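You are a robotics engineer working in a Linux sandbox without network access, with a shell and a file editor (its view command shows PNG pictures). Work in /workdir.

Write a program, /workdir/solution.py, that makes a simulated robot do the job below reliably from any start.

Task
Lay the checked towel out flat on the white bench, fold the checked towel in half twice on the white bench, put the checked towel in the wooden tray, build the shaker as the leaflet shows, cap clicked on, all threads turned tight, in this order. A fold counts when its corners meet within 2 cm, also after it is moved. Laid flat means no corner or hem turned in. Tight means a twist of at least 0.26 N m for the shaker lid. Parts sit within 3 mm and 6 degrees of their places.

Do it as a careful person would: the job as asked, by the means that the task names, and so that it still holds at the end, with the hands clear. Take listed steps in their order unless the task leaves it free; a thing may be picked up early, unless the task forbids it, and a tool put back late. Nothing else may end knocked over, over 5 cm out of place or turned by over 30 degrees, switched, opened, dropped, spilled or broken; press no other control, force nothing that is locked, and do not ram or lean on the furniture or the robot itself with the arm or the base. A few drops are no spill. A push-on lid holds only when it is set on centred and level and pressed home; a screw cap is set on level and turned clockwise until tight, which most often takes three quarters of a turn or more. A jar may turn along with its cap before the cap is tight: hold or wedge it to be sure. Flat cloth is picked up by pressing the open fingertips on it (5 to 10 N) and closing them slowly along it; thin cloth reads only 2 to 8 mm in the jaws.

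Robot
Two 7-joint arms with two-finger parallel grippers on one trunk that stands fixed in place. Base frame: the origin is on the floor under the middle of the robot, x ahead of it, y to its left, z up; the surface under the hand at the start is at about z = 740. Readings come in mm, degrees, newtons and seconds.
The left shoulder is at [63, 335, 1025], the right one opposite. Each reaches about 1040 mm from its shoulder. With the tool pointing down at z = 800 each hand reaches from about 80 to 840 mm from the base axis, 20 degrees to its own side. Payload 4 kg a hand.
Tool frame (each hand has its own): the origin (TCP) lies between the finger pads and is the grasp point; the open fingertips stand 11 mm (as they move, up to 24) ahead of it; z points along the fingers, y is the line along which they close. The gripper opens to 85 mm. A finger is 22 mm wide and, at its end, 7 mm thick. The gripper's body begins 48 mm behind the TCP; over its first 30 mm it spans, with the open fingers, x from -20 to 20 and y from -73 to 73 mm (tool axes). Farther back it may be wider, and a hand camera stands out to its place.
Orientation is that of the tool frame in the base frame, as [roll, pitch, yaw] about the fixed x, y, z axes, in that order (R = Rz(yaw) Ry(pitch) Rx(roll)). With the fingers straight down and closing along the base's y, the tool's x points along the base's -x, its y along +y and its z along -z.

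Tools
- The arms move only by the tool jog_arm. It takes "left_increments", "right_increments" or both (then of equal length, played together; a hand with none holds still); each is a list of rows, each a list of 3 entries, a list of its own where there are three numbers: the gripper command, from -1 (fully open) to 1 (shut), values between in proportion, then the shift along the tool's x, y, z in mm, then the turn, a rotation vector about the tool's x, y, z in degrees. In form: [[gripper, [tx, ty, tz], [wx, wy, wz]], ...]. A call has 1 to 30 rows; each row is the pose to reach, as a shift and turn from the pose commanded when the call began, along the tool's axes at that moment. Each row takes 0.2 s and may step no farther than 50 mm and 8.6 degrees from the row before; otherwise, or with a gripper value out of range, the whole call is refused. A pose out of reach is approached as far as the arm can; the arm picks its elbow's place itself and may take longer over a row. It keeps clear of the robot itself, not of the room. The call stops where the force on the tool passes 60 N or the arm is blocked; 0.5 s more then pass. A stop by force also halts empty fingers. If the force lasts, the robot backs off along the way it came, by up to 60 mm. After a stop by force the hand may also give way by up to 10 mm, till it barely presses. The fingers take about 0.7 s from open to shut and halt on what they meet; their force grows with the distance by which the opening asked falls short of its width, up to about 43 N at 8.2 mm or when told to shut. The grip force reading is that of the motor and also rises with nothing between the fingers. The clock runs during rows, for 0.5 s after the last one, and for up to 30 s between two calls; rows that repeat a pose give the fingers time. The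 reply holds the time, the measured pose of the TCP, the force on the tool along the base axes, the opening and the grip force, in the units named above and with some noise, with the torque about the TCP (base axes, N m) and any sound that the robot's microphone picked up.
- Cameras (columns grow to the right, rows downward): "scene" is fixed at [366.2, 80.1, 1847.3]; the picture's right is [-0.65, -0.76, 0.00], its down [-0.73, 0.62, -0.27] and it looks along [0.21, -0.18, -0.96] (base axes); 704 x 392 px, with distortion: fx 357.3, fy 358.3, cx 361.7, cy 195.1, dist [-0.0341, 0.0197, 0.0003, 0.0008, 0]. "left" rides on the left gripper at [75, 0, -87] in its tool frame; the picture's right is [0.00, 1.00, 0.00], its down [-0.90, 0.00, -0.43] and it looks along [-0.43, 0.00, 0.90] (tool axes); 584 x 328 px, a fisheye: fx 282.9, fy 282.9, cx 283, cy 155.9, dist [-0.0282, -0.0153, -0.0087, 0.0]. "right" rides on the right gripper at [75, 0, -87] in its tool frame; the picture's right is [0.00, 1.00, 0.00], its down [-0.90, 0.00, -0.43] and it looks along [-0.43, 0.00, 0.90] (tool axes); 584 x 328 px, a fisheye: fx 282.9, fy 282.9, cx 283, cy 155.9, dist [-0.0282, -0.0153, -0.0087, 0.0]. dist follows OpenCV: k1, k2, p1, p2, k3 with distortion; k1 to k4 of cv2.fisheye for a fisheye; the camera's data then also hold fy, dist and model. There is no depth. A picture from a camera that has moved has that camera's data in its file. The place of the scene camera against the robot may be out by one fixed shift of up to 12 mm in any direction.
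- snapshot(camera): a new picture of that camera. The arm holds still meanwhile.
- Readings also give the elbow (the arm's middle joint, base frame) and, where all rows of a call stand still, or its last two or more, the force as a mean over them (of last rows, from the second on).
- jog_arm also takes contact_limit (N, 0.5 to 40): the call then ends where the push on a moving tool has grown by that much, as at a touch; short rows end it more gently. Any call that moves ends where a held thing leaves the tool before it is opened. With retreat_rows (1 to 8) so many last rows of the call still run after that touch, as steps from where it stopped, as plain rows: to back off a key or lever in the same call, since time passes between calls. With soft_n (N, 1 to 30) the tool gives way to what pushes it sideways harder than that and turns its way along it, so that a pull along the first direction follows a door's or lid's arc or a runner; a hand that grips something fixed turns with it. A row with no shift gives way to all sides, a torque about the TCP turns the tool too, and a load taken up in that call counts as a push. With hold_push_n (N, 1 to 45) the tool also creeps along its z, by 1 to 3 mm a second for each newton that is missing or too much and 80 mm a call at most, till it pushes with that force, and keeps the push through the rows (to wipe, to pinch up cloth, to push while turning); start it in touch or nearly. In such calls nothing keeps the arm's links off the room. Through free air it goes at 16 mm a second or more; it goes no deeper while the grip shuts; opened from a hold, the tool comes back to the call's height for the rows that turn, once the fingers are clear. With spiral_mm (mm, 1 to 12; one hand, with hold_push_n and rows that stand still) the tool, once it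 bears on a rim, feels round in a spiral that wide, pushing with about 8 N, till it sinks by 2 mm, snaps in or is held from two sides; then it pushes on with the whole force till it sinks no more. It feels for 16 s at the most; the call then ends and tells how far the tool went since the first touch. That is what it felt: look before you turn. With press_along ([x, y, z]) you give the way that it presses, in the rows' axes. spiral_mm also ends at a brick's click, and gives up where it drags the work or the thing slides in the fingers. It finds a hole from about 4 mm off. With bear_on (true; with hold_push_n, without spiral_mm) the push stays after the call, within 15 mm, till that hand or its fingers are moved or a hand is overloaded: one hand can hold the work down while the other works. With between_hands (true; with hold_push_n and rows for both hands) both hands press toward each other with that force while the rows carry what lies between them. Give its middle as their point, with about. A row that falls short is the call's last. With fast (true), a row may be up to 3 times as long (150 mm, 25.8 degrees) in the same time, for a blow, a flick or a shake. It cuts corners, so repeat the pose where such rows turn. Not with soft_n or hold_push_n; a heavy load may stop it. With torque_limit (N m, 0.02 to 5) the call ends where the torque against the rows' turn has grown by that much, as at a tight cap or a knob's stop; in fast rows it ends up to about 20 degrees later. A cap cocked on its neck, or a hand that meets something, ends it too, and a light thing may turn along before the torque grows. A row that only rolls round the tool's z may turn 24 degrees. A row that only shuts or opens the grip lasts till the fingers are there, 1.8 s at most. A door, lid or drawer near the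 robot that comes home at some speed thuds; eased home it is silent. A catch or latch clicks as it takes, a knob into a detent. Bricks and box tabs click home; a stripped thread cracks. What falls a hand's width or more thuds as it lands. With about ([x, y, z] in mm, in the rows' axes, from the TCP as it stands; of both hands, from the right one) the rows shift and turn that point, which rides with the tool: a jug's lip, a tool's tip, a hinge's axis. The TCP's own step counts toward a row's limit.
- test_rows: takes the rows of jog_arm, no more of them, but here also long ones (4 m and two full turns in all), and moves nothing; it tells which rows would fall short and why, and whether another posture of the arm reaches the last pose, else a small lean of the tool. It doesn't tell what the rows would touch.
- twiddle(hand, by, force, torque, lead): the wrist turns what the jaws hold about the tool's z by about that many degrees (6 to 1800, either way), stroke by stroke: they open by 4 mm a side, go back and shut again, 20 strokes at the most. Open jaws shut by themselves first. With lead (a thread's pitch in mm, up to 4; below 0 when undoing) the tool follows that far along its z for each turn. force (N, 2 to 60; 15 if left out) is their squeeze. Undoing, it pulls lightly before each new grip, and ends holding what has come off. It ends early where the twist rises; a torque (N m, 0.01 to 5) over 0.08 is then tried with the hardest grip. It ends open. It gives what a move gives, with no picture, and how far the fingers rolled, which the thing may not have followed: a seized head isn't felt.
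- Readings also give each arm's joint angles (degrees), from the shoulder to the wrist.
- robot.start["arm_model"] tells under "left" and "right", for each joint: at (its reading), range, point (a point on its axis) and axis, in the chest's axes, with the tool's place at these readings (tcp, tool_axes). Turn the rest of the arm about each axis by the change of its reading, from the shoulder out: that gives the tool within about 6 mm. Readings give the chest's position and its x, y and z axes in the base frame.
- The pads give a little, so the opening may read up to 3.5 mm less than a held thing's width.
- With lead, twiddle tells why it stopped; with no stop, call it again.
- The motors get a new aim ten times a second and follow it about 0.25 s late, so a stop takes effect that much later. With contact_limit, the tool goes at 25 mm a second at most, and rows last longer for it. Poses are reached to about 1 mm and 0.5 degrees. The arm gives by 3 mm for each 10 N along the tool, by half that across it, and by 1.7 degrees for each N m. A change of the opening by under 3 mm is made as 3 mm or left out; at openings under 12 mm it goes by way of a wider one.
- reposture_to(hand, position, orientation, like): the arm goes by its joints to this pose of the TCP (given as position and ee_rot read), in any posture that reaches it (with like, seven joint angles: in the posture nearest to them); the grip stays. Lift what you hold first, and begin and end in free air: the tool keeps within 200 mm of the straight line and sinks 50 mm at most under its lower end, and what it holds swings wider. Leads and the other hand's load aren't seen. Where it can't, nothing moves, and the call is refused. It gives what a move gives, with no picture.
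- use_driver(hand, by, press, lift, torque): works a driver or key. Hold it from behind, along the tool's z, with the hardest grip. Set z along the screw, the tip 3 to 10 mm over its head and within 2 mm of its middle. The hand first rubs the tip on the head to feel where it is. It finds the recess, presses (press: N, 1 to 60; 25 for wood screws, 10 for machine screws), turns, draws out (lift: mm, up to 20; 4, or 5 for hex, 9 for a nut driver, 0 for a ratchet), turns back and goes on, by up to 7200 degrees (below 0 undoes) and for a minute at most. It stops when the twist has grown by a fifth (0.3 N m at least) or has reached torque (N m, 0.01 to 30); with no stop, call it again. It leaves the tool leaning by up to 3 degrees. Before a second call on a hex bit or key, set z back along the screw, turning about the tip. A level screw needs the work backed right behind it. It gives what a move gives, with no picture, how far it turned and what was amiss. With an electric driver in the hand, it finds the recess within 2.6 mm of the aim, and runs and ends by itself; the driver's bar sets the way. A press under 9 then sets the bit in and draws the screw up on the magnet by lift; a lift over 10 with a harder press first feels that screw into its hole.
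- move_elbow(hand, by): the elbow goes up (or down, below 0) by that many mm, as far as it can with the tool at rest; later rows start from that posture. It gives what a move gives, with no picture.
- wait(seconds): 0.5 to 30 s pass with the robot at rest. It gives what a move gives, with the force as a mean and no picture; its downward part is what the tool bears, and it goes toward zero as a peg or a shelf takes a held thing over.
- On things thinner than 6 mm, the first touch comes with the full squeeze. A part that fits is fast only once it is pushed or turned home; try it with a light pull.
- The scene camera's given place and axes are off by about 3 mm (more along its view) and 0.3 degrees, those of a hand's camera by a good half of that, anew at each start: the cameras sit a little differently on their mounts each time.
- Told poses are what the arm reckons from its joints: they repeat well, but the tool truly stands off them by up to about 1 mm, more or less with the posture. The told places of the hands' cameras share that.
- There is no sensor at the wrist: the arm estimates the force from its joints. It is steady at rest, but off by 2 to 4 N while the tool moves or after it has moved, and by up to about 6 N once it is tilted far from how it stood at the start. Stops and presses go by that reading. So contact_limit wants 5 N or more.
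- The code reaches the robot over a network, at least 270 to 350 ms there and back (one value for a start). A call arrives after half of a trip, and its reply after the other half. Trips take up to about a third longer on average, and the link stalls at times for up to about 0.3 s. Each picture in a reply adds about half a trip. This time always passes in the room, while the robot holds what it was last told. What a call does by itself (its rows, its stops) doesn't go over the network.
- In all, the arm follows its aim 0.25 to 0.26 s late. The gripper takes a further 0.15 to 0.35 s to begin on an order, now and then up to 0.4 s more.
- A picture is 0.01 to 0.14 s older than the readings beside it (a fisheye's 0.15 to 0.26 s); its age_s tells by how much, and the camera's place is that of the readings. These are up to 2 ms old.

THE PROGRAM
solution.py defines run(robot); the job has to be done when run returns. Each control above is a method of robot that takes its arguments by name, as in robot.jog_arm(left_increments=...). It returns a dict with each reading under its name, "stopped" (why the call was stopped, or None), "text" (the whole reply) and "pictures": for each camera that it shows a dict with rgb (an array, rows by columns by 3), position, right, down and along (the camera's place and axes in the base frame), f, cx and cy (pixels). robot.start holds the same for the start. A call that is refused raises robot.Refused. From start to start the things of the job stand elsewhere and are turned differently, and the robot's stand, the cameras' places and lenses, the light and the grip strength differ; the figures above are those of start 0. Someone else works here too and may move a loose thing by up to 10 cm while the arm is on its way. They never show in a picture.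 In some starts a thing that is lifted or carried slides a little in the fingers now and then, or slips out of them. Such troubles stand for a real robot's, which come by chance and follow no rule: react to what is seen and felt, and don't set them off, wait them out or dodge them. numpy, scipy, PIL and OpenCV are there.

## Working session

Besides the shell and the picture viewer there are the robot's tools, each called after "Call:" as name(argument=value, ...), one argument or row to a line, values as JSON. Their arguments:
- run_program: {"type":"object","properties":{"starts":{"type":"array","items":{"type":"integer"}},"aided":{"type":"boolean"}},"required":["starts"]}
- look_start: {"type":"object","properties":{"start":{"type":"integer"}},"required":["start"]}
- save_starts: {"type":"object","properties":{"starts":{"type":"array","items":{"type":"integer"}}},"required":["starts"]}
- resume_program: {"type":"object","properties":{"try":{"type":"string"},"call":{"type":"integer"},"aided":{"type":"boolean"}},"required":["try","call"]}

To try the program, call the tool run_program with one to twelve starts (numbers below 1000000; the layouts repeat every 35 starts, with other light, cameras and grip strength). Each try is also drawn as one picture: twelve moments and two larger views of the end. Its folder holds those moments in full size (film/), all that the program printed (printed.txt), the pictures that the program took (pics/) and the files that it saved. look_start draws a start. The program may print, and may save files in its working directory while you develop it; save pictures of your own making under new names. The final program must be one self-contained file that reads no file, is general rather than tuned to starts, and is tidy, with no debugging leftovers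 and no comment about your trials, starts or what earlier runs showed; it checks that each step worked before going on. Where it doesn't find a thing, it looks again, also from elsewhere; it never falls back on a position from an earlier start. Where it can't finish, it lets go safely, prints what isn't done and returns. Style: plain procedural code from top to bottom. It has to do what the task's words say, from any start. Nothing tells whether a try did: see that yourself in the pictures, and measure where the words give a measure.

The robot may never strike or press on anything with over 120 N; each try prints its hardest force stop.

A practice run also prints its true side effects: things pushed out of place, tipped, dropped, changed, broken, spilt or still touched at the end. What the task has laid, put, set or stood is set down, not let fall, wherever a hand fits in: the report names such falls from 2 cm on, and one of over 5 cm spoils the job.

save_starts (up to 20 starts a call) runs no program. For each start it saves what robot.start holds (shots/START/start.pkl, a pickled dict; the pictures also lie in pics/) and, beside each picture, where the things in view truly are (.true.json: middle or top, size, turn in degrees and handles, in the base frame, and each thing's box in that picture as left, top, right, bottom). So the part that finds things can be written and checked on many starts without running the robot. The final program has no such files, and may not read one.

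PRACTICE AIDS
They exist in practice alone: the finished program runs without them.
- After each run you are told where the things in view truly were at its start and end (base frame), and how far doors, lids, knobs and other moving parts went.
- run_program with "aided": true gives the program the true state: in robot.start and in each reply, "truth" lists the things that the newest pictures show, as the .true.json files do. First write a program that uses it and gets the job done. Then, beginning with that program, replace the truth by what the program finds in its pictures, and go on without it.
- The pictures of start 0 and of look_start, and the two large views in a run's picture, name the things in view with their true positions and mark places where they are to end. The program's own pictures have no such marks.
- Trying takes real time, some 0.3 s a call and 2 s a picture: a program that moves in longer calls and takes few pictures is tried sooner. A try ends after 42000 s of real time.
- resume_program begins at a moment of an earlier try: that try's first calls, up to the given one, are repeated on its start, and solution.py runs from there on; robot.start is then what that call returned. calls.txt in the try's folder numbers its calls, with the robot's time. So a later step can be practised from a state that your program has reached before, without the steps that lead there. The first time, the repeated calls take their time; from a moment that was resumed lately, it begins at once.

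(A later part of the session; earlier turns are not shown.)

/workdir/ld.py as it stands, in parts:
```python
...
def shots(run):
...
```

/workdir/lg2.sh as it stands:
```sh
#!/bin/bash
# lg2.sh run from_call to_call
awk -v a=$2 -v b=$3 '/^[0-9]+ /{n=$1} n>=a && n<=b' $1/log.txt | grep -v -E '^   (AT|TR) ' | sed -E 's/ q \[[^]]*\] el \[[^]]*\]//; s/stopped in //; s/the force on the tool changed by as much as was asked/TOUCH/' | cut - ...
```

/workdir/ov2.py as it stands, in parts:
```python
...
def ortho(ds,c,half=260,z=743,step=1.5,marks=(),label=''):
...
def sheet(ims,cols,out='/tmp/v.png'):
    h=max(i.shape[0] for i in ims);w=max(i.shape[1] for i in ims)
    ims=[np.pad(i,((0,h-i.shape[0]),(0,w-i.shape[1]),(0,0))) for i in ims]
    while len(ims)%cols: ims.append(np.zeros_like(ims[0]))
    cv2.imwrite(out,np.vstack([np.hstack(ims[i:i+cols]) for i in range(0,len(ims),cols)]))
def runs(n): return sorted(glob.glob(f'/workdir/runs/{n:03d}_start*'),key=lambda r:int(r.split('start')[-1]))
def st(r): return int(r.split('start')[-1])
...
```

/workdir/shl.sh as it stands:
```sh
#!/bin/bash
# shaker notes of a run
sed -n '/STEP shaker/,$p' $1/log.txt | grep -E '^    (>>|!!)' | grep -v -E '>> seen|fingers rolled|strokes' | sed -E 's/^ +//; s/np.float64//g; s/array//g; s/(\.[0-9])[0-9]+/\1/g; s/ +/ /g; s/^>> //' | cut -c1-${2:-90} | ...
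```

Call:
run_program(
  starts=[0,1,3,8,9,11,12,16,17,22,24,30],
  aided=true,
)

```text
start 0: the program ran to its end; ended at 293 s after 128 calls; force stops 0; side effects: none; picture: runs/031_start0/film.png
truly, at the start (base frame, mm): checked towel middle [554.0, -120.0, 743.0], its own corners [[347.0, 43.0, 744.0], [586.0, -129.0, 743.0], [723.0, -298.0, 741.0], [488.0, -103.0, 742.0]], 57% lying open; white bench top [680.0, 210.0, 740.0], turned -90.0 degrees; linen tray top [576.0, 215.0, 746.0], turned -75.0 degrees; shaker bottle middle [656.0, -438.0, 823.0], turned -16.0 degrees; wire mixing ball middle [441.0, -326.0, 768.0], turned -88.0 degrees; strainer middle [531.0, -323.0, 767.0], turned -88.0 degrees; carry ring middle [533.0, -407.0, 752.0], turned -88.0 degrees; shaker lid middle [409.0, -460.0, 764.0], turned -154.0 degrees; spout cap middle [663.0, -356.0, 758.0], turned 114.0 degrees; grey draining board middle [533.0, -365.0, 746.0], turned -88.0 degrees; wooden tray middle [576.0, 215.0, 752.0], turned -75.0 degrees
truly, at the end (base frame, mm): checked towel middle [561.0, 223.0, 753.0], its own corners [[487.0, 127.0, 752.0], [485.0, 120.0, 747.0], [488.0, 118.0, 748.0], [496.0, 122.0, 750.0]], 26% lying open; white bench top [680.0, 210.0, 740.0], turned -90.0 degrees; linen tray top [569.0, 240.0, 746.0], turned -75.0 degrees; shaker bottle middle [656.0, -438.0, 823.0], turned -16.0 degrees; wire mixing ball middle [441.0, -326.0, 768.0], turned -88.0 degrees; strainer middle [531.0, -323.0, 767.0], turned -88.0 degrees; carry ring middle [533.0, -407.0, 752.0], turned -88.0 degrees; shaker lid middle [409.0, -460.0, 764.0], turned -154.0 degrees; spout cap middle [663.0, -356.0, 758.0], turned 114.0 degrees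; wooden tray middle [569.0, 240.0, 752.0], turned -75.0 degrees; grey draining board middle [533.0, -365.0, 746.0], turned -88.0 degrees; pink t-shirt middle [521.0, 483.0, 773.0], its own corners (two of the hem, then the upper outer ends) [[516.0, 485.0, 768.0], [520.0, 457.0, 741.0], [539.0, 532.0, 741.0], [565.0, 384.0, 741.0]], the middle of its top edge [593.0, 473.0, 742.0], 18% lying open; shaker leaflet middle [896.0, -166.0, 873.0], turned -96.0 degrees

start 1: the program ran to its end; ended at 247 s after 109 calls; force stops 0; side effects: none; picture: runs/031_start1/film.png
truly, at the start (base frame, mm): checked towel middle [604.0, -120.0, 743.0], its own corners [[397.0, 43.0, 744.0], [636.0, -129.0, 743.0], [773.0, -298.0, 741.0], [538.0, -103.0, 742.0]], 57% lying open; white bench top [730.0, 210.0, 740.0], turned -90.0 degrees; linen tray top [607.0, 223.0, 746.0], turned -98.0 degrees; shaker bottle middle [650.0, -398.0, 823.0], turned -90.0 degrees; wire mixing ball middle [470.0, -318.0, 768.0], turned -90.0 degrees; strainer middle [560.0, -318.0, 767.0], turned -90.0 degrees; carry ring middle [558.0, -402.0, 752.0], turned -90.0 degrees; shaker lid middle [446.0, -442.0, 765.0], turned -126.0 degrees; spout cap middle [748.0, -433.0, 750.0], turned 161.0 degrees; grey draining board middle [560.0, -360.0, 746.0], turned -90.0 degrees
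truly, at the end (base frame, mm): checked towel middle [603.0, 219.0, 753.0], its own corners [[491.0, 169.0, 751.0], [486.0, 182.0, 747.0], [484.0, 182.0, 749.0], [495.0, 164.0, 751.0]], 26% lying open; white bench top [730.0, 210.0, 740.0], turned -90.0 degrees; linen tray top [607.0, 223.0, 746.0], turned -98.0 degrees; shaker bottle middle [650.0, -398.0, 823.0], turned -90.0 degrees; wire mixing ball middle [470.0, -318.0, 768.0], turned -90.0 degrees; strainer middle [560.0, -318.0, 767.0], turned -90.0 degrees; carry ring middle [558.0, -402.0, 752.0], turned -90.0 degrees; shaker lid middle [446.0, -442.0, 765.0], turned -126.0 degrees; spout cap middle [748.0, -433.0, 750.0], turned 161.0 degrees; wooden tray middle [607.0, 223.0, 752.0], turned -98.0 degrees; grey draining board middle [560.0, -360.0, 746.0], turned -90.0 degrees; pink t-shirt middle [571.0, 483.0, 773.0], its own corners (two of the hem, then the upper outer ends) [[566.0, 485.0, 768.0], [570.0, 457.0, 741.0], [589.0, 532.0, 741.0], [615.0, 384.0, 741.0]], the middle of its top edge [643.0, 473.0, 742.0], 18% lying open; shaker leaflet middle [938.0, -220.0, 873.0], turned -84.0 degrees

start 3: the program ran to its end; ended at 276 s after 122 calls; force stops 0; side effects: shaker bottle is still touched; picture: runs/031_start3/film.png
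truly, at the start (base frame, mm): checked towel middle [604.0, -120.0, 743.0], its own corners [[397.0, 43.0, 744.0], [636.0, -129.0, 743.0], [773.0, -298.0, 741.0], [538.0, -103.0, 742.0]], 57% lying open; white bench top [730.0, 210.0, 740.0], turned -90.0 degrees; linen tray top [582.0, 166.0, 746.0], turned -87.0 degrees; shaker bottle middle [689.0, -421.0, 823.0], turned 116.0 degrees; wire mixing ball middle [470.0, -318.0, 768.0], turned -90.0 degrees; strainer middle [560.0, -318.0, 767.0], turned -90.0 degrees; carry ring middle [558.0, -402.0, 752.0], turned -90.0 degrees; shaker lid middle [448.0, -444.0, 765.0], turned 37.0 degrees; spout cap middle [461.0, -243.0, 750.0], turned -18.0 degrees; grey draining board middle [560.0, -360.0, 746.0], turned -90.0 degrees; wooden tray middle [582.0, 166.0, 752.0], turned -87.0 degrees
truly, at the end (base frame, mm): checked towel middle [570.0, 193.0, 777.0], its own corners [[554.0, 286.0, 766.0], [550.0, 134.0, 759.0], [574.0, 146.0, 747.0], [573.0, 175.0, 757.0]], 14% lying open; white bench top [730.0, 210.0, 740.0], turned -90.0 degrees; linen tray top [582.0, 166.0, 746.0], turned -87.0 degrees; shaker bottle middle [581.0, -120.0, 815.0], turned 114.0 degrees; wire mixing ball middle [470.0, -318.0, 768.0], turned -90.0 degrees; strainer middle [581.0, -121.0, 888.0], turned -93.0 degrees; carry ring middle [705.0, -213.0, 744.0], turned -81.0 degrees; spout cap middle [637.0, -310.0, 758.0], turned -18.0 degrees; grey draining board middle [560.0, -360.0, 746.0], turned -90.0 degrees; shaker leaflet middle [938.0, -147.0, 873.0], turned -93.0 degrees; wooden tray middle [582.0, 166.0, 752.0], turned -87.0 degrees
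TROUBLE skipped

start 8: the program ran to its end; ended at 300 s after 129 calls; force stops 0; side effects: shaker bottle is still touched; picture: runs/031_start8/film.png
truly, at the start (base frame, mm): checked towel middle [604.0, -120.0, 743.0], its own corners [[397.0, 43.0, 744.0], [636.0, -129.0, 743.0], [773.0, -298.0, 741.0], [538.0, -103.0, 742.0]], 57% lying open; white bench top [730.0, 210.0, 740.0], turned -90.0 degrees; linen tray top [602.0, 245.0, 746.0], turned -100.0 degrees; shaker bottle middle [773.0, -424.0, 769.0], turned -79.0 degrees; wire mixing ball middle [499.0, -334.0, 767.0], turned -71.0 degrees; strainer middle [768.0, -340.0, 759.0], turned 55.0 degrees; carry ring middle [558.0, -402.0, 752.0], turned -90.0 degrees; shaker lid middle [417.0, -445.0, 763.0], turned -110.0 degrees; spout cap middle [637.0, -384.0, 758.0], turned -10.0 degrees; grey draining board middle [560.0, -360.0, 746.0], turned -90.0 degrees
truly, at the end (base frame, mm): checked towel middle [590.0, 274.0, 776.0], its own corners [[570.0, 361.0, 777.0], [547.0, 227.0, 747.0], [578.0, 258.0, 747.0], [587.0, 325.0, 754.0]], 16% lying open; white bench top [730.0, 210.0, 740.0], turned -90.0 degrees; linen tray top [602.0, 245.0, 746.0], turned -100.0 degrees; shaker bottle middle [580.0, -99.0, 815.0], turned 169.0 degrees; wire mixing ball middle [498.0, -334.0, 767.0], turned -71.0 degrees; strainer middle [580.0, -99.0, 888.0], turned -2.0 degrees; carry ring middle [704.0, -194.0, 744.0], turned -91.0 degrees; shaker lid middle [417.0, -445.0, 763.0], turned -109.0 degrees; spout cap middle [636.0, -384.0, 758.0], turned -10.0 degrees; shaker leaflet middle [932.0, -222.0, 873.0], turned -85.0 degrees; grey draining board middle [559.0, -360.0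, 746.0], turned -90.0 degrees; wooden tray middle [602.0, 245.0, 752.0], turned -100.0 degrees
TROUBLE skipped

start 9: the program ran to its end; ended at 289 s after 128 calls; force stops 0; side effects: none; picture: runs/031_start9/film.png
truly, at the start (base frame, mm): checked towel middle [504.0, -220.0, 743.0], its own corners [[297.0, -57.0, 744.0], [536.0, -229.0, 743.0], [673.0, -398.0, 741.0], [438.0, -203.0, 742.0]], 57% lying open; white bench top [630.0, 110.0, 740.0], turned -90.0 degrees; linen tray top [483.0, 143.0, 746.0], turned -94.0 degrees; shaker bottle middle [601.0, -507.0, 823.0], turned 33.0 degrees; wire mixing ball middle [379.0, -415.0, 768.0], turned -90.0 degrees; strainer middle [469.0, -415.0, 767.0], turned -90.0 degrees; carry ring middle [468.0, -499.0, 752.0], turned -90.0 degrees; shaker lid middle [371.0, -499.0, 767.0], turned -90.0 degrees; spout cap middle [554.0, -415.0, 758.0], turned -90.0 degrees; wooden tray middle [483.0, 143.0, 752.0], turned -94.0 degrees; grey draining board middle [469.0, -457.0, 746.0], turned -90.0 degrees; shaker leaflet middle [805.0, -263.0, 873.0], turned -89.0 degrees
truly, at the end (base frame, mm): checked towel middle [543.0, 53.0, 767.0], its own corners [[381.0, 83.0, 765.0], [438.0, 54.0, 769.0], [485.0, -53.0, 741.0], [475.0, -35.0, 741.0]], 27% lying open; white bench top [630.0, 110.0, 740.0], turned -90.0 degrees; linen tray top [483.0, 143.0, 746.0], turned -94.0 degrees; shaker bottle middle [601.0, -507.0, 823.0], turned 33.0 degrees; wire mixing ball middle [379.0, -415.0, 768.0], turned -90.0 degrees; strainer middle [469.0, -415.0, 767.0], turned -90.0 degrees; carry ring middle [468.0, -499.0, 752.0], turned -90.0 degrees; shaker lid middle [371.0, -499.0, 767.0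], turned -90.0 degrees; spout cap middle [554.0, -415.0, 758.0], turned -90.0 degrees; grey draining board middle [469.0, -457.0, 746.0], turned -90.0 degrees; wooden tray middle [483.0, 143.0, 752.0], turned -94.0 degrees; pink t-shirt middle [471.0, 383.0, 773.0], its own corners (two of the hem, then the upper outer ends) [[466.0, 385.0, 768.0], [470.0, 357.0, 741.0], [489.0, 432.0, 741.0], [515.0, 284.0, 741.0]], the middle of its top edge [543.0, 373.0, 742.0], 18% lying open; shaker leaflet middle [805.0, -263.0, 873.0], turned -89.0 degrees

start 11: the program ran to its end; ended at 324 s after 129 calls; force stops 0; side effects: none; picture: runs/031_start11/film.png
truly, at the start (base frame, mm): checked towel middle [504.0, -220.0, 743.0], its own corners [[297.0, -57.0, 744.0], [536.0, -229.0, 743.0], [673.0, -398.0, 741.0], [438.0, -203.0, 742.0]], 57% lying open; white bench top [630.0, 110.0, 740.0], turned -90.0 degrees; linen tray top [595.0, 62.0, 746.0], turned -88.0 degrees; shaker bottle middle [550.0, -451.0, 823.0], turned -75.0 degrees; wire mixing ball middle [338.0, -453.0, 767.0], turned 34.0 degrees; strainer middle [460.0, -418.0, 767.0], turned -90.0 degrees; carry ring middle [458.0, -502.0, 752.0], turned -90.0 degrees; shaker lid middle [343.0, -545.0, 764.0], turned 120.0 degrees; spout cap middle [663.0, -490.0, 750.0], turned 34.0 degrees; grey draining board middle [460.0, -460.0, 746.0], turned -90.0 degrees; wooden tray middle [595.0, 62.0, 752.0], turned -88.0 degrees
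truly, at the end (base frame, mm): checked towel middle [584.0, 97.0, 754.0], its own corners [[492.0, 18.0, 753.0], [493.0, 61.0, 747.0], [486.0, 19.0, 747.0], [496.0, 14.0, 752.0]], 25% lying open; white bench top [630.0, 110.0, 740.0], turned -90.0 degrees; linen tray top [593.0, 105.0, 746.0], turned -88.0 degrees; shaker bottle middle [550.0, -451.0, 823.0], turned -75.0 degrees; wire mixing ball middle [338.0, -453.0, 767.0], turned 34.0 degrees; strainer middle [460.0, -418.0, 767.0], turned -90.0 degrees; carry ring middle [458.0, -502.0, 752.0], turned -90.0 degrees; shaker lid middle [343.0, -545.0, 764.0], turned 120.0 degrees; spout cap middle [663.0, -490.0, 750.0], turned 34.0 degrees; wooden tray middle [593.0, 105.0, 752.0], turned -88.0 degrees; grey draining board middle [460.0, -460.0, 746.0], turned -90.0 degrees; pink t-shirt middle [471.0, 383.0, 773.0], its own corners (two of the hem, then the upper outer ends) [[466.0, 385.0, 768.0], [470.0, 357.0, 741.0], [489.0, 432.0, 741.0], [515.0, 284.0, 741.0]], the middle of its top edge [543.0, 373.0, 742.0], 18% lying open; shaker leaflet middle [830.0, -311.0, 873.0], turned -88.0 degrees

start 12: the program ran to its end; ended at 259 s after 119 calls; force stops 0; side effects: none; picture: runs/031_start12/film.png
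truly, at the start (base frame, mm): checked towel middle [554.0, -120.0, 743.0], its own corners [[347.0, 43.0, 744.0], [586.0, -129.0, 743.0], [723.0, -298.0, 741.0], [488.0, -103.0, 742.0]], 57% lying open; white bench top [680.0, 210.0, 740.0], turned -90.0 degrees; linen tray top [601.0, 196.0, 746.0], turned -94.0 degrees; shaker bottle middle [692.0, -368.0, 815.0], turned -129.0 degrees; wire mixing ball middle [430.0, -367.0, 767.0], turned 108.0 degrees; strainer middle [517.0, -321.0, 767.0], turned -87.0 degrees; carry ring middle [567.0, -411.0, 752.0], turned 131.0 degrees; shaker lid middle [422.0, -444.0, 767.0], turned -91.0 degrees; spout cap middle [346.0, -375.0, 750.0], turned 140.0 degrees; grey draining board middle [519.0, -363.0, 746.0], turned -87.0 degrees; wooden tray middle [601.0, 196.0, 752.0], turned -94.0 degrees
truly, at the end (base frame, mm): checked towel middle [593.0, 197.0, 753.0], its own corners [[497.0, 133.0, 759.0], [485.0, 132.0, 747.0], [484.0, 131.0, 749.0], [507.0, 121.0, 749.0]], 26% lying open; white bench top [680.0, 210.0, 740.0], turned -90.0 degrees; linen tray top [601.0, 203.0, 746.0], turned -93.0 degrees; shaker bottle middle [692.0, -368.0, 815.0], turned -129.0 degrees; wire mixing ball middle [430.0, -367.0, 767.0], turned 108.0 degrees; strainer middle [517.0, -321.0, 767.0], turned -87.0 degrees; carry ring middle [567.0, -411.0, 752.0], turned 131.0 degrees; shaker lid middle [422.0, -444.0, 767.0], turned -91.0 degrees; spout cap middle [346.0, -375.0, 750.0], turned 140.0 degrees; wooden tray middle [601.0, 203.0, 752.0], turned -93.0 degrees; grey draining board middle [519.0, -363.0, 746.0], turned -87.0 degrees; pink t-shirt middle [521.0, 483.0, 773.0], its own corners (two of the hem, then the upper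 outer ends) [[516.0, 485.0, 768.0], [520.0, 457.0, 741.0], [539.0, 532.0, 741.0], [565.0, 384.0, 741.0]], the middle of its top edge [593.0, 473.0, 742.0], 18% lying open; shaker leaflet middle [870.0, -174.0, 873.0], turned -83.0 degrees

start 16: the program ran to its end; ended at 311 s after 128 calls; force stops 0; side effects: none; picture: runs/031_start16/film.png
truly, at the start (base frame, mm): checked towel middle [554.0, -170.0, 743.0], its own corners [[347.0, -7.0, 744.0], [586.0, -179.0, 743.0], [723.0, -348.0, 741.0], [488.0, -153.0, 742.0]], 57% lying open; white bench top [680.0, 160.0, 740.0], turned -90.0 degrees; linen tray top [559.0, 119.0, 746.0], turned -88.0 degrees; shaker bottle middle [635.0, -469.0, 823.0], turned -106.0 degrees; wire mixing ball middle [419.0, -368.0, 768.0], turned -89.0 degrees; strainer middle [509.0, -367.0, 767.0], turned -89.0 degrees; carry ring middle [509.0, -451.0, 752.0], turned -89.0 degrees; shaker lid middle [367.0, -493.0, 763.0], turned -11.0 degrees; spout cap middle [657.0, -406.0, 754.0], turned 91.0 degrees; grey draining board middle [510.0, -409.0, 746.0], turned -89.0 degrees; wooden tray middle [559.0, 119.0, 752.0], turned -88.0 degrees
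truly, at the end (base frame, mm): checked towel middle [538.0, 147.0, 753.0], its own corners [[450.0, 72.0, 752.0], [440.0, 71.0, 747.0], [439.0, 72.0, 748.0], [454.0, 63.0, 751.0]], 26% lying open; white bench top [680.0, 160.0, 740.0], turned -90.0 degrees; linen tray top [558.0, 159.0, 746.0], turned -88.0 degrees; shaker bottle middle [635.0, -469.0, 823.0], turned -106.0 degrees; wire mixing ball middle [419.0, -368.0, 768.0], turned -89.0 degrees; strainer middle [509.0, -367.0, 767.0], turned -89.0 degrees; carry ring middle [509.0, -451.0, 752.0], turned -89.0 degrees; shaker lid middle [367.0, -493.0, 763.0], turned -11.0 degrees; spout cap middle [657.0, -406.0, 754.0], turned 91.0 degrees; wooden tray middle [558.0, 159.0, 752.0], turned -88.0 degrees; grey draining board middle [510.0, -409.0, 746.0], turned -89.0 degrees; pink t-shirt middle [521.0, 433.0, 773.0], its own corners (two of the hem, then the upper outer ends) [[516.0, 434.0, 768.0], [520.0, 407.0, 741.0], [539.0, 482.0, 741.0], [565.0, 334.0, 741.0]], the middle of its top edge [593.0, 423.0, 742.0], 18% lying open; shaker leaflet middle [863.0, -285.0, 873.0], turned -91.0 degrees

start 17: the program ran to its end; ended at 279 s after 133 calls; force stops 0; side effects: none; picture: runs/031_start17/film.png
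truly, at the start (base frame, mm): checked towel middle [454.0, -220.0, 743.0], its own corners [[247.0, -57.0, 744.0], [486.0, -229.0, 743.0], [623.0, -398.0, 741.0], [388.0, -203.0, 742.0]], 57% lying open; white bench top [580.0, 110.0, 740.0], turned -90.0 degrees; linen tray top [469.0, 131.0, 746.0], turned -78.0 degrees; shaker bottle middle [495.0, -505.0, 823.0], turned -90.0 degrees; wire mixing ball middle [315.0, -424.0, 768.0], turned -90.0 degrees; strainer middle [596.0, -502.0, 759.0], turned -90.0 degrees; carry ring middle [404.0, -509.0, 752.0], turned -90.0 degrees; shaker lid middle [307.0, -508.0, 767.0], turned -90.0 degrees; spout cap middle [628.0, -424.0, 750.0], turned -145.0 degrees; grey draining board middle [405.0, -467.0, 746.0], turned -90.0 degrees; wooden tray middle [469.0, 131.0, 752.0], turned -78.0 degrees
truly, at the end (base frame, mm): checked towel middle [503.0, 56.0, 760.0], its own corners [[378.0, 40.0, 747.0], [588.0, 76.0, 761.0], [406.0, -78.0, 746.0], [420.0, -90.0, 765.0]], 30% lying open; white bench top [580.0, 110.0, 740.0], turned -90.0 degrees; linen tray top [469.0, 131.0, 746.0], turned -78.0 degrees; shaker bottle middle [495.0, -505.0, 823.0], turned -90.0 degrees; wire mixing ball middle [315.0, -424.0, 768.0], turned -90.0 degrees; strainer middle [596.0, -502.0, 759.0], turned -90.0 degrees; carry ring middle [404.0, -509.0, 752.0], turned -90.0 degrees; shaker lid middle [307.0, -508.0, 767.0], turned -90.0 degrees; spout cap middle [628.0, -424.0, 750.0], turned -145.0 degrees; grey draining board middle [405.0, -467.0, 746.0], turned -90.0 degrees; wooden tray middle [469.0, 131.0, 752.0], turned -78.0 degrees; pink t-shirt middle [421.0, 383.0, 773.0], its own corners (two of the hem, then the upper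 outer ends) [[416.0, 385.0, 768.0], [420.0, 357.0, 741.0], [439.0, 432.0, 741.0], [465.0, 284.0, 741.0]], the middle of its top edge [493.0, 373.0, 742.0], 18% lying open; shaker leaflet middle [785.0, -276.0, 873.0], turned -92.0 degrees

start 22: the program ran to its end; ended at 311 s after 127 calls; force stops 0; side effects: none; picture: runs/031_start22/film.png
truly, at the start (base frame, mm): checked towel middle [562.0, -138.0, 743.0], its own corners [[353.0, 22.0, 744.0], [594.0, -147.0, 743.0], [734.0, -314.0, 741.0], [496.0, -122.0, 742.0]], 58% lying open; white bench top [680.0, 160.0, 740.0], turned -90.0 degrees; linen tray top [575.0, 164.0, 746.0], turned -91.0 degrees; shaker bottle middle [600.0, -448.0, 823.0], turned -90.0 degrees; wire mixing ball middle [420.0, -368.0, 768.0], turned -90.0 degrees; strainer middle [705.0, -407.0, 759.0], turned 55.0 degrees; carry ring middle [508.0, -452.0, 752.0], turned -90.0 degrees; shaker lid middle [389.0, -451.0, 767.0], turned -157.0 degrees; spout cap middle [474.0, -383.0, 758.0], turned -126.0 degrees; grey draining board middle [510.0, -410.0, 746.0], turned -90.0 degrees
truly, at the end (base frame, mm): checked towel middle [556.0, 173.0, 754.0], its own corners [[470.0, 99.0, 755.0], [467.0, 85.0, 747.0], [458.0, 89.0, 747.0], [477.0, 88.0, 750.0]], 25% lying open; white bench top [680.0, 160.0, 740.0], turned -90.0 degrees; linen tray top [576.0, 183.0, 746.0], turned -91.0 degrees; shaker bottle middle [600.0, -448.0, 823.0], turned -90.0 degrees; wire mixing ball middle [420.0, -368.0, 768.0], turned -90.0 degrees; strainer middle [705.0, -407.0, 759.0], turned 55.0 degrees; carry ring middle [508.0, -452.0, 752.0], turned -90.0 degrees; shaker lid middle [389.0, -451.0, 767.0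], turned -157.0 degrees; spout cap middle [474.0, -383.0, 758.0], turned -126.0 degrees; wooden tray middle [576.0, 183.0, 752.0], turned -91.0 degrees; grey draining board middle [510.0, -410.0, 746.0], turned -90.0 degrees; pink t-shirt middle [521.0, 433.0, 773.0], its own corners (two of the hem, then the upper outer ends) [[516.0, 435.0, 768.0], [520.0, 407.0, 741.0], [539.0, 482.0, 741.0], [565.0, 334.0, 741.0]], the middle of its top edge [593.0, 423.0, 742.0], 18% lying open; shaker leaflet middle [916.0, -253.0, 873.0], turned -90.0 degrees

start 24: the program ran to its end; ended at 319 s after 131 calls; force stops 0; side effects: shaker bottle is still touched; picture: runs/031_start24/film.png
truly, at the start (base frame, mm): checked towel middle [504.0, -170.0, 743.0], its own corners [[297.0, -7.0, 744.0], [536.0, -179.0, 743.0], [673.0, -348.0, 741.0], [438.0, -153.0, 742.0]], 57% lying open; white bench top [630.0, 160.0, 740.0], turned -90.0 degrees; linen tray top [548.0, 128.0, 746.0], turned -99.0 degrees; shaker bottle middle [550.0, -448.0, 823.0], turned -90.0 degrees; wire mixing ball middle [370.0, -368.0, 768.0], turned -90.0 degrees; strainer middle [647.0, -388.0, 759.0], turned 102.0 degrees; carry ring middle [467.0, -454.0, 752.0], turned 167.0 degrees; shaker lid middle [375.0, -457.0, 767.0], turned -180.0 degrees; spout cap middle [680.0, -467.0, 750.0], turned -64.0 degrees; wooden tray middle [548.0, 128.0, 752.0], turned -99.0 degrees; grey draining board middle [460.0, -410.0, 746.0], turned -90.0 degrees
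truly, at the end (base frame, mm): checked towel middle [562.0, 143.0, 776.0], its own corners [[519.0, 240.0, 781.0], [563.0, 116.0, 750.0], [562.0, 99.0, 747.0], [512.0, 217.0, 747.0]], 17% lying open; white bench top [630.0, 160.0, 740.0], turned -90.0 degrees; linen tray top [548.0, 128.0, 746.0], turned -99.0 degrees; shaker bottle middle [534.0, -172.0, 816.0], turned -91.0 degrees; wire mixing ball middle [370.0, -368.0, 768.0], turned -90.0 degrees; strainer middle [535.0, -173.0, 888.0], turned 112.0 degrees; carry ring middle [533.0, -186.0, 868.0], turned 170.0 degrees; shaker lid middle [535.0, -173.0, 902.0], turned 177.0 degrees; spout cap middle [680.0, -467.0, 750.0], turned -64.0 degrees; grey draining board middle [460.0, -410.0, 746.0], turned -90.0 degrees; wooden tray middle [548.0, 128.0, 752.0], turned -99.0 degrees; shaker leaflet middle [832.0, -263.0, 873.0], turned -85.0 degrees
TROUBLE skipped

start 30: the program ran to its end; ended at 193 s after 80 calls; force stops 0; side effects: none; picture: runs/031_start30/film.png
truly, at the start (base frame, mm): checked towel middle [454.0, -120.0, 743.0], its own corners [[247.0, 43.0, 744.0], [486.0, -129.0, 743.0], [623.0, -298.0, 741.0], [388.0, -103.0, 742.0]], 57% lying open; white bench top [580.0, 210.0, 740.0], turned -90.0 degrees; linen tray top [418.0, 215.0, 746.0], turned -101.0 degrees; shaker bottle middle [499.0, -418.0, 823.0], turned -95.0 degrees; wire mixing ball middle [321.0, -233.0, 759.0], turned -136.0 degrees; strainer middle [584.0, -320.0, 759.0], turned -178.0 degrees; carry ring middle [415.0, -433.0, 752.0], turned -176.0 degrees; shaker lid middle [312.0, -402.0, 767.0], turned -90.0 degrees; spout cap middle [394.0, -337.0, 758.0], turned 34.0 degrees;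 grey draining board middle [410.0, -360.0, 746.0], turned -90.0 degrees; wooden tray middle [418.0, 215.0, 752.0], turned -101.0 degrees; shaker leaflet middle [756.0, -185.0, 873.0], turned -90.0 degrees
truly, at the end (base frame, mm): checked towel middle [325.0, -94.0, 742.0], its own corners [[211.0, 63.0, 734.0], [222.0, -251.0, 741.0], [223.0, -254.0, 742.0], [213.0, 55.0, 737.0]], 52% lying open; white bench top [580.0, 210.0, 740.0], turned -90.0 degrees; linen tray top [418.0, 215.0, 746.0], turned -101.0 degrees; shaker bottle middle [499.0, -418.0, 823.0], turned -95.0 degrees; wire mixing ball middle [447.0, -306.0, 767.0], turned -136.0 degrees; strainer middle [584.0, -320.0, 759.0], turned -178.0 degrees; carry ring middle [415.0, -433.0, 752.0], turned -176.0 degrees; shaker lid middle [312.0, -402.0, 767.0], turned -90.0 degrees; spout cap middle [394.0, -337.0, 758.0], turned 34.0 degrees; wooden tray middle [418.0, 215.0, 752.0], turned -101.0 degrees; shaker leaflet middle [756.0, -185.0, 873.0], turned -90.0 degrees; grey draining board middle [410.0, -360.0, 746.0], turned -90.0 degrees
TROUBLE there is no room for the fingers beside the bench
```

```bash
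cd /workdir; python3 sm3.py runs/031_start{0,1,9,11,12,16,17,22,30} | grep -v "f2 pull" | cut -c1-260 | grep -v "^   packet.*XX"; for s in 3 8 24; do bash shl.sh runs/031_start$s 60; done
```

```text
== /031_start0  [ variant 0 {'TOWEL_ONLY': True, 'HIGH': 126, 'OVER': 8, 'LEAN': 45, 'GRIP_AT': 30} ]flat 1.0 310 315 432 429; f1 AD -3,8 BC -2,5 [ overhang 2 ]
   c shut AD -3,0,-3 z 763 AB -5,299 BC -1,5 [ rod end moved [ 2 -1] ] [ scoop 2 ] [ base [ 385 -109] [ 585 -120] ] [ corners [ 359 -140] [ 587 -152] ]
   f2 laid A-C 12,11,26 D-C 15,10,26 B-C -1,3 C [ 359 -140] max 32
   f2 open A-C 6,8,3 D-C 10,0,2 B-C 0,3 C [ 358 -139] max 10
   packet A-C 6,8,4 D-C 10,0,2 B-C 0,3 C [ 358 -139] max 10
   t pushed A-C 3,9,5 D-C 8,1,6 B-C -1,2 C [ 307 -166] max 12 [ overhang 4 ]
   t pinched A-C 11,8,12 D-C 9,-1,0 B-C 0,4 C [ 311 -164] max 18
   t laid A-C 3,10,5 D-C 5,2,-5 B-C -4,4 C [497 126] max 13
   packet A-C -1,9,4 D-C 8,4,2 B-C -3,2 C [488 118] max 11

== /031_start1  [ variant 1 {'TOWEL_ONLY': True, 'HIGH': 142, 'OVER': 4, 'LEAN': 40, 'GRIP_AT': 45} ]flat 0.99 306 315 452 436; f1 AD 0,8 BC 0,9 [ overhang 2 ]
   c shut AD 1,0,-2 z 781 AB 14,290 BC 4,4 [ rod end moved [3 5] ] [ scoop 2 ] [ base [419 -89] [ 619 -123] ] [ corners [ 389 -117] [ 617 -156] ]
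   f2 laid A-C 28,-4,40 D-C 27,-4,38 B-C 4,2 C [ 389 -123] max 48
   f2 open A-C 10,-12,2 D-C 14,-18,1 B-C 5,2 C [ 388 -123] max 22
   packet A-C 9,-11,2 D-C 14,-18,1 B-C 5,2 C [ 388 -123] max 22
   t pushed A-C 8,-11,6 D-C 13,-17,6 B-C 4,3 C [ 354 -127] max 23 [ overhang 4 ]
   t pinched A-C 6,-14,2 D-C 7,-20,-6 B-C 4,2 C [ 367 -123] max 22
   t laid A-C 5,-15,2 D-C 1,-20,-6 B-C 2,2 C [505 186] max 22
   packet A-C 7,-13,2 D-C 11,-18,2 B-C 2,0 C [484 182] max 21

== /031_start9  [ variant 9 {'TOWEL_ONLY': True, 'HIGH': 142, 'OVER': 12, 'LEAN': 40, 'GRIP_AT': 30} ]flat 0.96 305 312 425 423; f1 AD 0,7 BC -2,10 [ overhang 2 ]
   c shut AD -4,-4,-10 z 768 AB -5,286 BC 1,5 [ rod end moved [1 1] ] [ scoop 2 ] [ base [ 328  -206] [ 524 -231] ] [ corners [ 299 -235] [ 523 -263] ]
   f2 laid A-C 11,12,26 D-C 15,8,34 B-C 3,3 C [ 300 -242] max 38
   f2 open A-C 7,1,8 D-C 7,-14,1 B-C 3,3 C [ 299 -238] max 17
   packet A-C 6,1,6 D-C 7,-14,1 B-C 3,3 C [ 299 -238] max 17
   t pushed A-C 6,0,6 D-C 8,-14,1 B-C 3,3 C [ 255 -247] max 17
    !! arm can: row 1 (row 1: the arm would meet the other arm; short by 42.0 mm and 0.0 degrees)
    !!  arm can: row 1 (row 1: the arm would meet the other arm; short by 5.0 mm and 0.0 degrees)
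    !! arm can: row 1 (row 1: the arm would meet the other arm; short by 29.0 mm and 0.0 degrees)
    !!  arm can: row 5 (row 5: the arm would meet the other arm; short by 9.0 mm and 0.0 degrees) [ overhang 1 ]
   t pinched A-C 31,-7,11 D-C 8,-13,0 B-C 2,4 C [ 256 -249] max 33
    !! m can: row 11 (row 11: the arm would meet the other arm; short by 18.0 mm and 2.0 degrees)
   t laid A-C -99,135,20 D-C -10,19,0 B-C -45,108 C [484 -52] max 168
   packet A-C -104,136,24 D-C -10,18,0 B-C -47,107 C [485 -53] max 172
   packet A-C -104,136,24 D-C -10,18,0 B-C -47,107 C [485 -53] max 172
   packet A-C -104,136,24 D-C -10,18,0 B-C -47,107 C [485 -53] max 172

== 031_start11  [ variant 11 {'TOWEL_ONLY': True, 'HIGH': 126, 'OVER': 8, 'LEAN': 40, 'GRIP_AT': 45} ]flat 1.0 312 314 455 458; f1 AD -3,10 BC -3,5 [ overhang 2 ]
   c shut AD -3,1,0 z 771 AB 0,296 BC 1,-1 [ rod end moved [-0  0] ] [ scoop 2 ] [ base [ 322  -194] [ 523 -220] ] [ corners [ 294 -223] [ 522 -252] ]
   f2 laid A-C 8,17,30 D-C 11,17,27 B-C 0,-3 C [ 297 -237] max 41
   f2 open A-C 12,-3,3 D-C 10,-6,1 B-C 0,-2 C [ 297 -236] max 13
   packet A-C 12,-3,3 D-C 10,-6,1 B-C 0,-2 C [ 297 -236] max 13
   t pushed A-C 11,-2,10 D-C 10,-5,7 B-C 1,-2 C [ 251 -254] max 15 [ overhang 4 ]
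   t pinched A-C 27,-4,20 D-C 9,-8,1 B-C 0,-1 C [ 255 -250] max 37
   t laid A-C 23,22,30 D-C 8,-6,-2 B-C 9,42 C [486  25] max 54
   packet A-C 6,-1,6 D-C 10,-5,5 B-C 7,42 C [486  19] max 47

== 031_start12  [ variant 12 {'TOWEL_ONLY': True, 'HIGH': 134, 'OVER': 8, 'LEAN': 40, 'GRIP_AT': 60} ]flat 0.95 307 315 422 403; f1 AD 0,6 BC -2,6 [ overhang 3 ]
   c shut AD -5,-4,-11 z 761 AB -4,289 BC 0,4 [ rod end moved [4 2] ] [ scoop 2 ] [ base [379 -99] [ 583  -121] ] [ corners [ 351 -128] [ 583 -153] ]
   f2 laid A-C 9,14,21 D-C 12,7,30 B-C 1,3 C [ 354 -138] max 34
   f2 open A-C 14,0,4 D-C 22,-15,-1 B-C 1,3 C [ 357 -139] max 27
   packet A-C 14,0,4 D-C 22,-15,-1 B-C 1,3 C [ 357 -139] max 27
   t pushed A-C 15,1,10 D-C 23,-14,7 B-C 2,2 C [ 298 -154] max 27 [ overhang 4 ]
   t pinched A-C 19,-5,6 D-C 20,-15,-9 B-C 4,1 C [ 301 -152] max 26
   t laid A-C 14,-1,0 D-C 19,-13,-11 B-C 2,3 C [490 136] max 25
   packet A-C 13,2,10 D-C 23,-10,0 B-C 1,1 C [484 131] max 25

== 031_start16  [ variant 16 {'TOWEL_ONLY': True, 'HIGH': 142, 'OVER': 4, 'LEAN': 45, 'GRIP_AT': 30} ]flat 1.0 306 315 453 451; f1 AD -1,7 BC 0,9 [ overhang 2 ]
   c shut AD 0,-1,-3 z 772 AB 7,291 BC 2,3 [ rod end moved [8 5] ] [ scoop 2 ] [ base [ 370 -143 ] [ 570 -174] ] [ corners [ 341 -171] [ 568 -206] ]
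   f2 laid A-C 22,5,33 D-C 22,3,34 B-C 2,1 C [ 342 -174] max 41
   f2 open A-C 12,-5,4 D-C 15,-13,1 B-C 2,1 C [ 342 -174] max 19
   packet A-C 12,-5,4 D-C 15,-13,1 B-C 2,1 C [ 342 -174] max 19
   t pushed A-C 10,-4,12 D-C 14,-11,10 B-C 1,1 C [ 301 -199] max 21 [ overhang 4 ]
   t pinched A-C 11,-4,5 D-C 12,-12,-2 B-C 0,1 C [ 307 -197] max 17
   t laid A-C 11,-3,-1 D-C 7,-11,-10 B-C -1,1 C [454  78] max 16
   packet A-C 11,0,4 D-C 15,-9,3 B-C 1,-1 C [439  72] max 17

== 031_start17  [ variant 17 {'TOWEL_ONLY': True, 'HIGH': 134, 'OVER': 12, 'LEAN': 40, 'GRIP_AT': 45} ]flat 1.0 310 315 455 458; f1 AD -1,6 BC 0,5f1 AD -1,6 BC 0,5 [ overhang 2 ]
   c shut AD -2,0,-3 z 776 AB 10,293 BC 1,1 [ rod end moved [9 6] ] [ scoop 1 ] [ base [ 266   -194] [ 468 -215] ] [ corners [ 238 -224] [ 468 -247] ]
   f2 laid A-C 14,-1,43 D-C 15,-2,43 B-C 1,0 C [ 241 -228] max 47
   f2 open A-C 19,-24,1 D-C 15,-28,-2 B-C 1,0 C [ 240 -227] max 31
    !! arm can: row 1 (row 1: the arm would meet the other arm; short by 24.0 mm and 0.0 degrees)
    !! arm can: row 3 (row 3: the arm would meet the other arm; short by 36.0 mm and 0.0 degrees)
   packet A-C 8,-26,1 D-C 10,-30,-2 B-C 0,0 C [ 237 -223] max 31
    !! >> REFUSED swing left [ 212. -215.  870.]
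    !! rm can: row 10 (row 10: the arm would meet the other arm; short by 8.0 mm and 1.0 degrees)
   t pushed A-C 9,-26,1 D-C 11,-30,-1 B-C 1,-1 C [ 211 -227] max 31
    !!  arm can: row 1 (row 1: the arm would meet the other arm; short by 4.0 mm and 0.0 degrees)
    !!  arm can: row 1 (row 1: the arm would meet the other arm; short by 5.0 mm and 0.0 degrees)
    !! arm can: row 1 (row 1: the arm would meet the other arm; short by 17.0 mm and 0.0 degrees)
    !!  arm can: row 3 (row 3: the arm would meet the other arm; short by 4.0 mm and 0.0 degrees) [ overhang 12 ]
   t pinched A-C -6,-24,7 D-C -8,-21,-13 B-C -25,-4 C [ 240 -226] max 30
   t laid A-C -20,119,10 D-C 13,-11,19 B-C 182,154 C [406 -78] max 238
   packet A-C -28,118,1 D-C 14,-12,19 B-C 182,154 C [406 -78] max 238
   packet A-C -28,118,1 D-C 14,-12,19 B-C 182,154 C [406 -78] max 238
   packet A-C -28,118,1 D-C 14,-12,19 B-C 182,154 C [406 -78] max 238

== 031_start22  [ variant 22 {'TOWEL_ONLY': True, 'HIGH': 142, 'OVER': 8, 'LEAN': 40, 'GRIP_AT': 45} ]flat 1.0 309 316 451 433; f1 AD 3,4 BC 0,4 [ overhang 2 ]
   c shut AD -5,-5,-12 z 767 AB 5,292 BC 4,-4 [ rod end moved [ 7 -1] ] [ scoop 2 ] [ base [ 369  -118] [ 573 -145] ] [ corners [ 341 -147] [ 572 -177] ]
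   f2 laid A-C 13,28,30 D-C 17,21,38 B-C 3,-4 C [ 348 -171] max 48
   f2 open A-C 14,9,6 D-C 19,-4,2 B-C 3,-4 C [ 348 -169] max 19
   packet A-C 14,9,6 D-C 19,-4,2 B-C 3,-4 C [ 348 -169] max 19
   t pushed A-C 11,9,15 D-C 16,-3,11 B-C 2,-4 C [ 304 -183] max 21 [ overhang 4 ]
   t pinched A-C 11,8,-2 D-C 11,-4,-11 B-C -4,-2 C [ 311 -182] max 22
   t laid A-C 19,15,7 D-C 11,-4,-9 B-C -7,1 C [474  94] max 47
   packet A-C 12,10,8 D-C 19,-1,3 B-C 9,-4 C [458  89] max 19

== 031_start30  [ variant 30 {'TOWEL_ONLY': True, 'HIGH': 134, 'OVER': 4, 'LEAN': 40, 'GRIP_AT': 30} ]flat 0.97 310 307 416 434; f1 AD -2,9 BC -1,3
    !!  the fingers beside the bench ['dev_run', 'fold_along', 'take_left_side', 'grip_overhang']
STEP shaker 82.8;close bottle (([ 686.3 , -421.7, 817. ]), 0, 0);close bottle (([ 583.6, -120.3, 817. ]), 0, 0);close strainer [ 559.4 -318.8] 1.6;touch strainer 40 True 750.4;got strainer 9.1;seat strainer 870.5 [ 0.9 -0.5];bias [ 1.9 -0.4] 1.4;close ring [ 542.7 -403. ] 3.0;touch ring 0 True 748.4;got ring 60.0;hooked [-3.2, 2.0, 0.3];seat ring 864.3 [-0.5 0. ];TRIAL ring [0, 0] True;hooked [-1.5, 2.2, 0.2];seat ring 864.8 [-0.5 0.1];TRIAL ring [2, 0] True;hooked [0.8, 2.1, 0.4];seat ring 865.2 [0.8 0.6];TRIAL ring [-2, 0] True;hooked [-0.1, 0.2, 0.9];seat ring 864.3 [-0.1 -0.1];TRIAL ring [0, 2] True;hooked [-0.4, 3.9, 0.0];seat ring 865.0 [0.3 0.8];TRIAL ring [0, -2] True;hooked [0.3, -0.2, 1.4];seat ring 865.2 [0.4 0.2];TRIAL ring [-2, 2] True;hooked [-2.3, 2.3, 5.4];seat ring 884.3 [-0.6 2. ];TRIAL ring [3, -2] False;STEP end 275.4;
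STEP shaker 74.9;close bottle (([ 775.4, -423.2, 771. ]), 90, (10.4));raise 94 -4 10.4 56.8;close bottle (([ 508.1, -105.6, 771. ]), 90, (0.1));raise 58 32 0.1 57.7;close bottle (([646.0, -97.9, 817. ]), 0, 0);close bottle (([580.9, -97.9 , 817. ]), 0, 0);close strainer [ 770.6 -338.6] 1.6;touch strainer 0 True 742.4;got strainer 9.2;seat strainer 870.3 [ 1.5 -0. ];bias [ 3.3 -0.4] 1.3;close ring [ 542.3 -400.7] 2.8;touch ring 0 True 748.2;got ring 59.9;hooked [-1.0, -1.0, 1.5];seat ring 864.6 [-0.2 0.1];TRIAL ring [0, 0] True;hooked [-0.1, -1.3, -0.1];seat ring 872.6 [-0.6 -0.1];TRIAL ring [2, 0] False;close ring [ 691.5 -191.3] 2.4;touch ring 0 True 740.8;got ring 59.9;hooked [3.3, -1.1, 1.0];seat ring 873.6 [ 1.1 -0.1];TRIAL ring [-2, 0] False;STEP end 299.5;
STEP shaker 69.6;close bottle (([ 549.1, -447.7, 817. ]), 0, 0);close bottle (([ 534.1, -170.6, 817. ]), 0, 0);close strainer [ 649.5 -387.8] 2.3;touch strainer 0 True 742.2;got strainer 9.2;seat strainer 870.4 [ 0.9 -1.1];bias [ 1.4 -0.4] 1.7;close ring [ 468.3 -440.5] 3.0;touch ring 60 True 748.3;got ring 59.6;hooked [0.6, 0.7, -0.9];seat ring 864.6 [-0.3 -0.3];TRIAL ring [0, 0] True;close lid [ 371.8 -456.4] 2.0;touch lid -10 True 748.2;got lid 58.8;hooked [3.0, 0.7, 9.8];seat lid 891.8 [ 1.1 -0.3];!! the right tool went since the first touch: [6.5, 0.1, -0.;seat lid 891.2 [ 8. -0.1];TRIAL lid [2, 0] False;close lid [ 644.8 -266.2] 1.9;touch lid 0 True 740.1;got lid 59.9;hooked [1.8, 0.0, 1.5];seat lid 882.0 [1.1 0.2];TRIAL lid [-2, 0] True;hooked [2.5, 1.6, -0.7];seat lid 883.7 [ 0.1 -0.6];TRIAL lid [0, 2] True;hooked [0.2, 3.6, -0.5];seat lid 883.6 [0.3 0.8];TRIAL lid [0, -2] True;hooked [1.9, 2.0, -1.4];seat lid 884.4 [ 0.6 -0.7];TRIAL lid [-2, 2] True;hooked [-1.0, 1.5, -1.3];seat lid 884.3 [-0.3 0.3];TRIAL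 lid [3, -2] True;STEP end 318.4;
```

```bash
cd /workdir; cat > /tmp/a3.py <<'E'
import sys;sys.path.insert(0,'/workdir')
from ov2 import *
n=int(sys.argv[1]);ims=[];ims2=[]
for r in runs(n):
    S=[d for d in shots(r) if d['tag']=='packet']
    if not S: continue
    for k,L,z in((0,ims,749),(-1,ims2,752)):
        d=S[k];c=d['T'][:,:2].mean(0)+[105,65]
        L.append(ortho([d],c,165,z,1.0,label=str(st(r))))
o=[]
for i in range(0,len(ims),4): o+=(ims[i:i+4]+[ims[0]*0]*4)[:4]+(ims2[i:i+4]+[ims[0]*0]*4)[:4]
sheet(o,4)
E
python3 /tmp/a3.py 31; bash lg2.sh runs/031_start30 66 76 200
```

```text
66 snap left 85.3 f1
   TW f1 66 [[211, 63, 734], [220, -253, 741], [221, -256, 742], [213, 54, 737]] 0.52 760.0
67 snap right 85.3 f1
   TW f1 67 [[211, 63, 734], [220, -253, 741], [221, -256, 742], [213, 54, 737]] 0.52 760.0
    >> rows [8 8 8 8 8 8 1 0]
    >> STEP the second fold 163.9
68 t 168.7 l [236.0, 79.6, 860.1] [151, 15, -8] F [-0.4, 0.8, 1.3] gap 85.3 0.0 take_left_side/swing 
69 t 177.0 r [431.3, -88.4, 929.8] [180, 0, 0] F [0.8, -1.5, -0.9] gap 85.3 0.0 take_left_side/swing 
70 t 179.4 r [415.3, 27.8, 774.8] [-180, 15, 0] F [0.6, -0.5, -0.9] gap 0.0 21.5 fold_along/take_left_side 
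71 t 181.1 r [415.7, 28.1, 767.8] [-180, 15, 0] F [-0.8, -2.5, 9.3] gap 0.0 20.9 take_left_side/bear 
72 t 182.5 l [241.5, 42.5, 817.8] [151, 21, -11] F [-1.6, 1.2, 1.2] gap 85.3 0.0 take_left_side/grip_overhang 
73 t 183.7 l [220.1, 42.2, 775.7] [150, 21, -11] F [-2.6, 0.6, 2.1] gap 85.3 0.0 take_left_side/grip_overhang 
74 t 186.3 l [207.2, 42.6, 748.1] [151, 20, -11] F [-1.1, -0.5, 2.3] gap 85.3 0.1 take_left_side/grip_overhang row 9 (left hand): TOUCH; the commanded pose now lies on the row's line, as far along as 
    !! TROUBLE there is no room for the fingers beside the bench ['dev_run', 'fold_along', 'take_left_side', 'grip_overhang']
75 snap left 85.3 trouble
   TW trouble 75 [[211, 63, 734], [220, -252, 741], [221, -255, 742], [213, 55, 738]] 0.52 759.0
76 snap right 0.0 
   TW  76 [[211, 63, 734], [220, -252, 741], [221, -255, 742], [213, 55, 738]] 0.52 759.0
```

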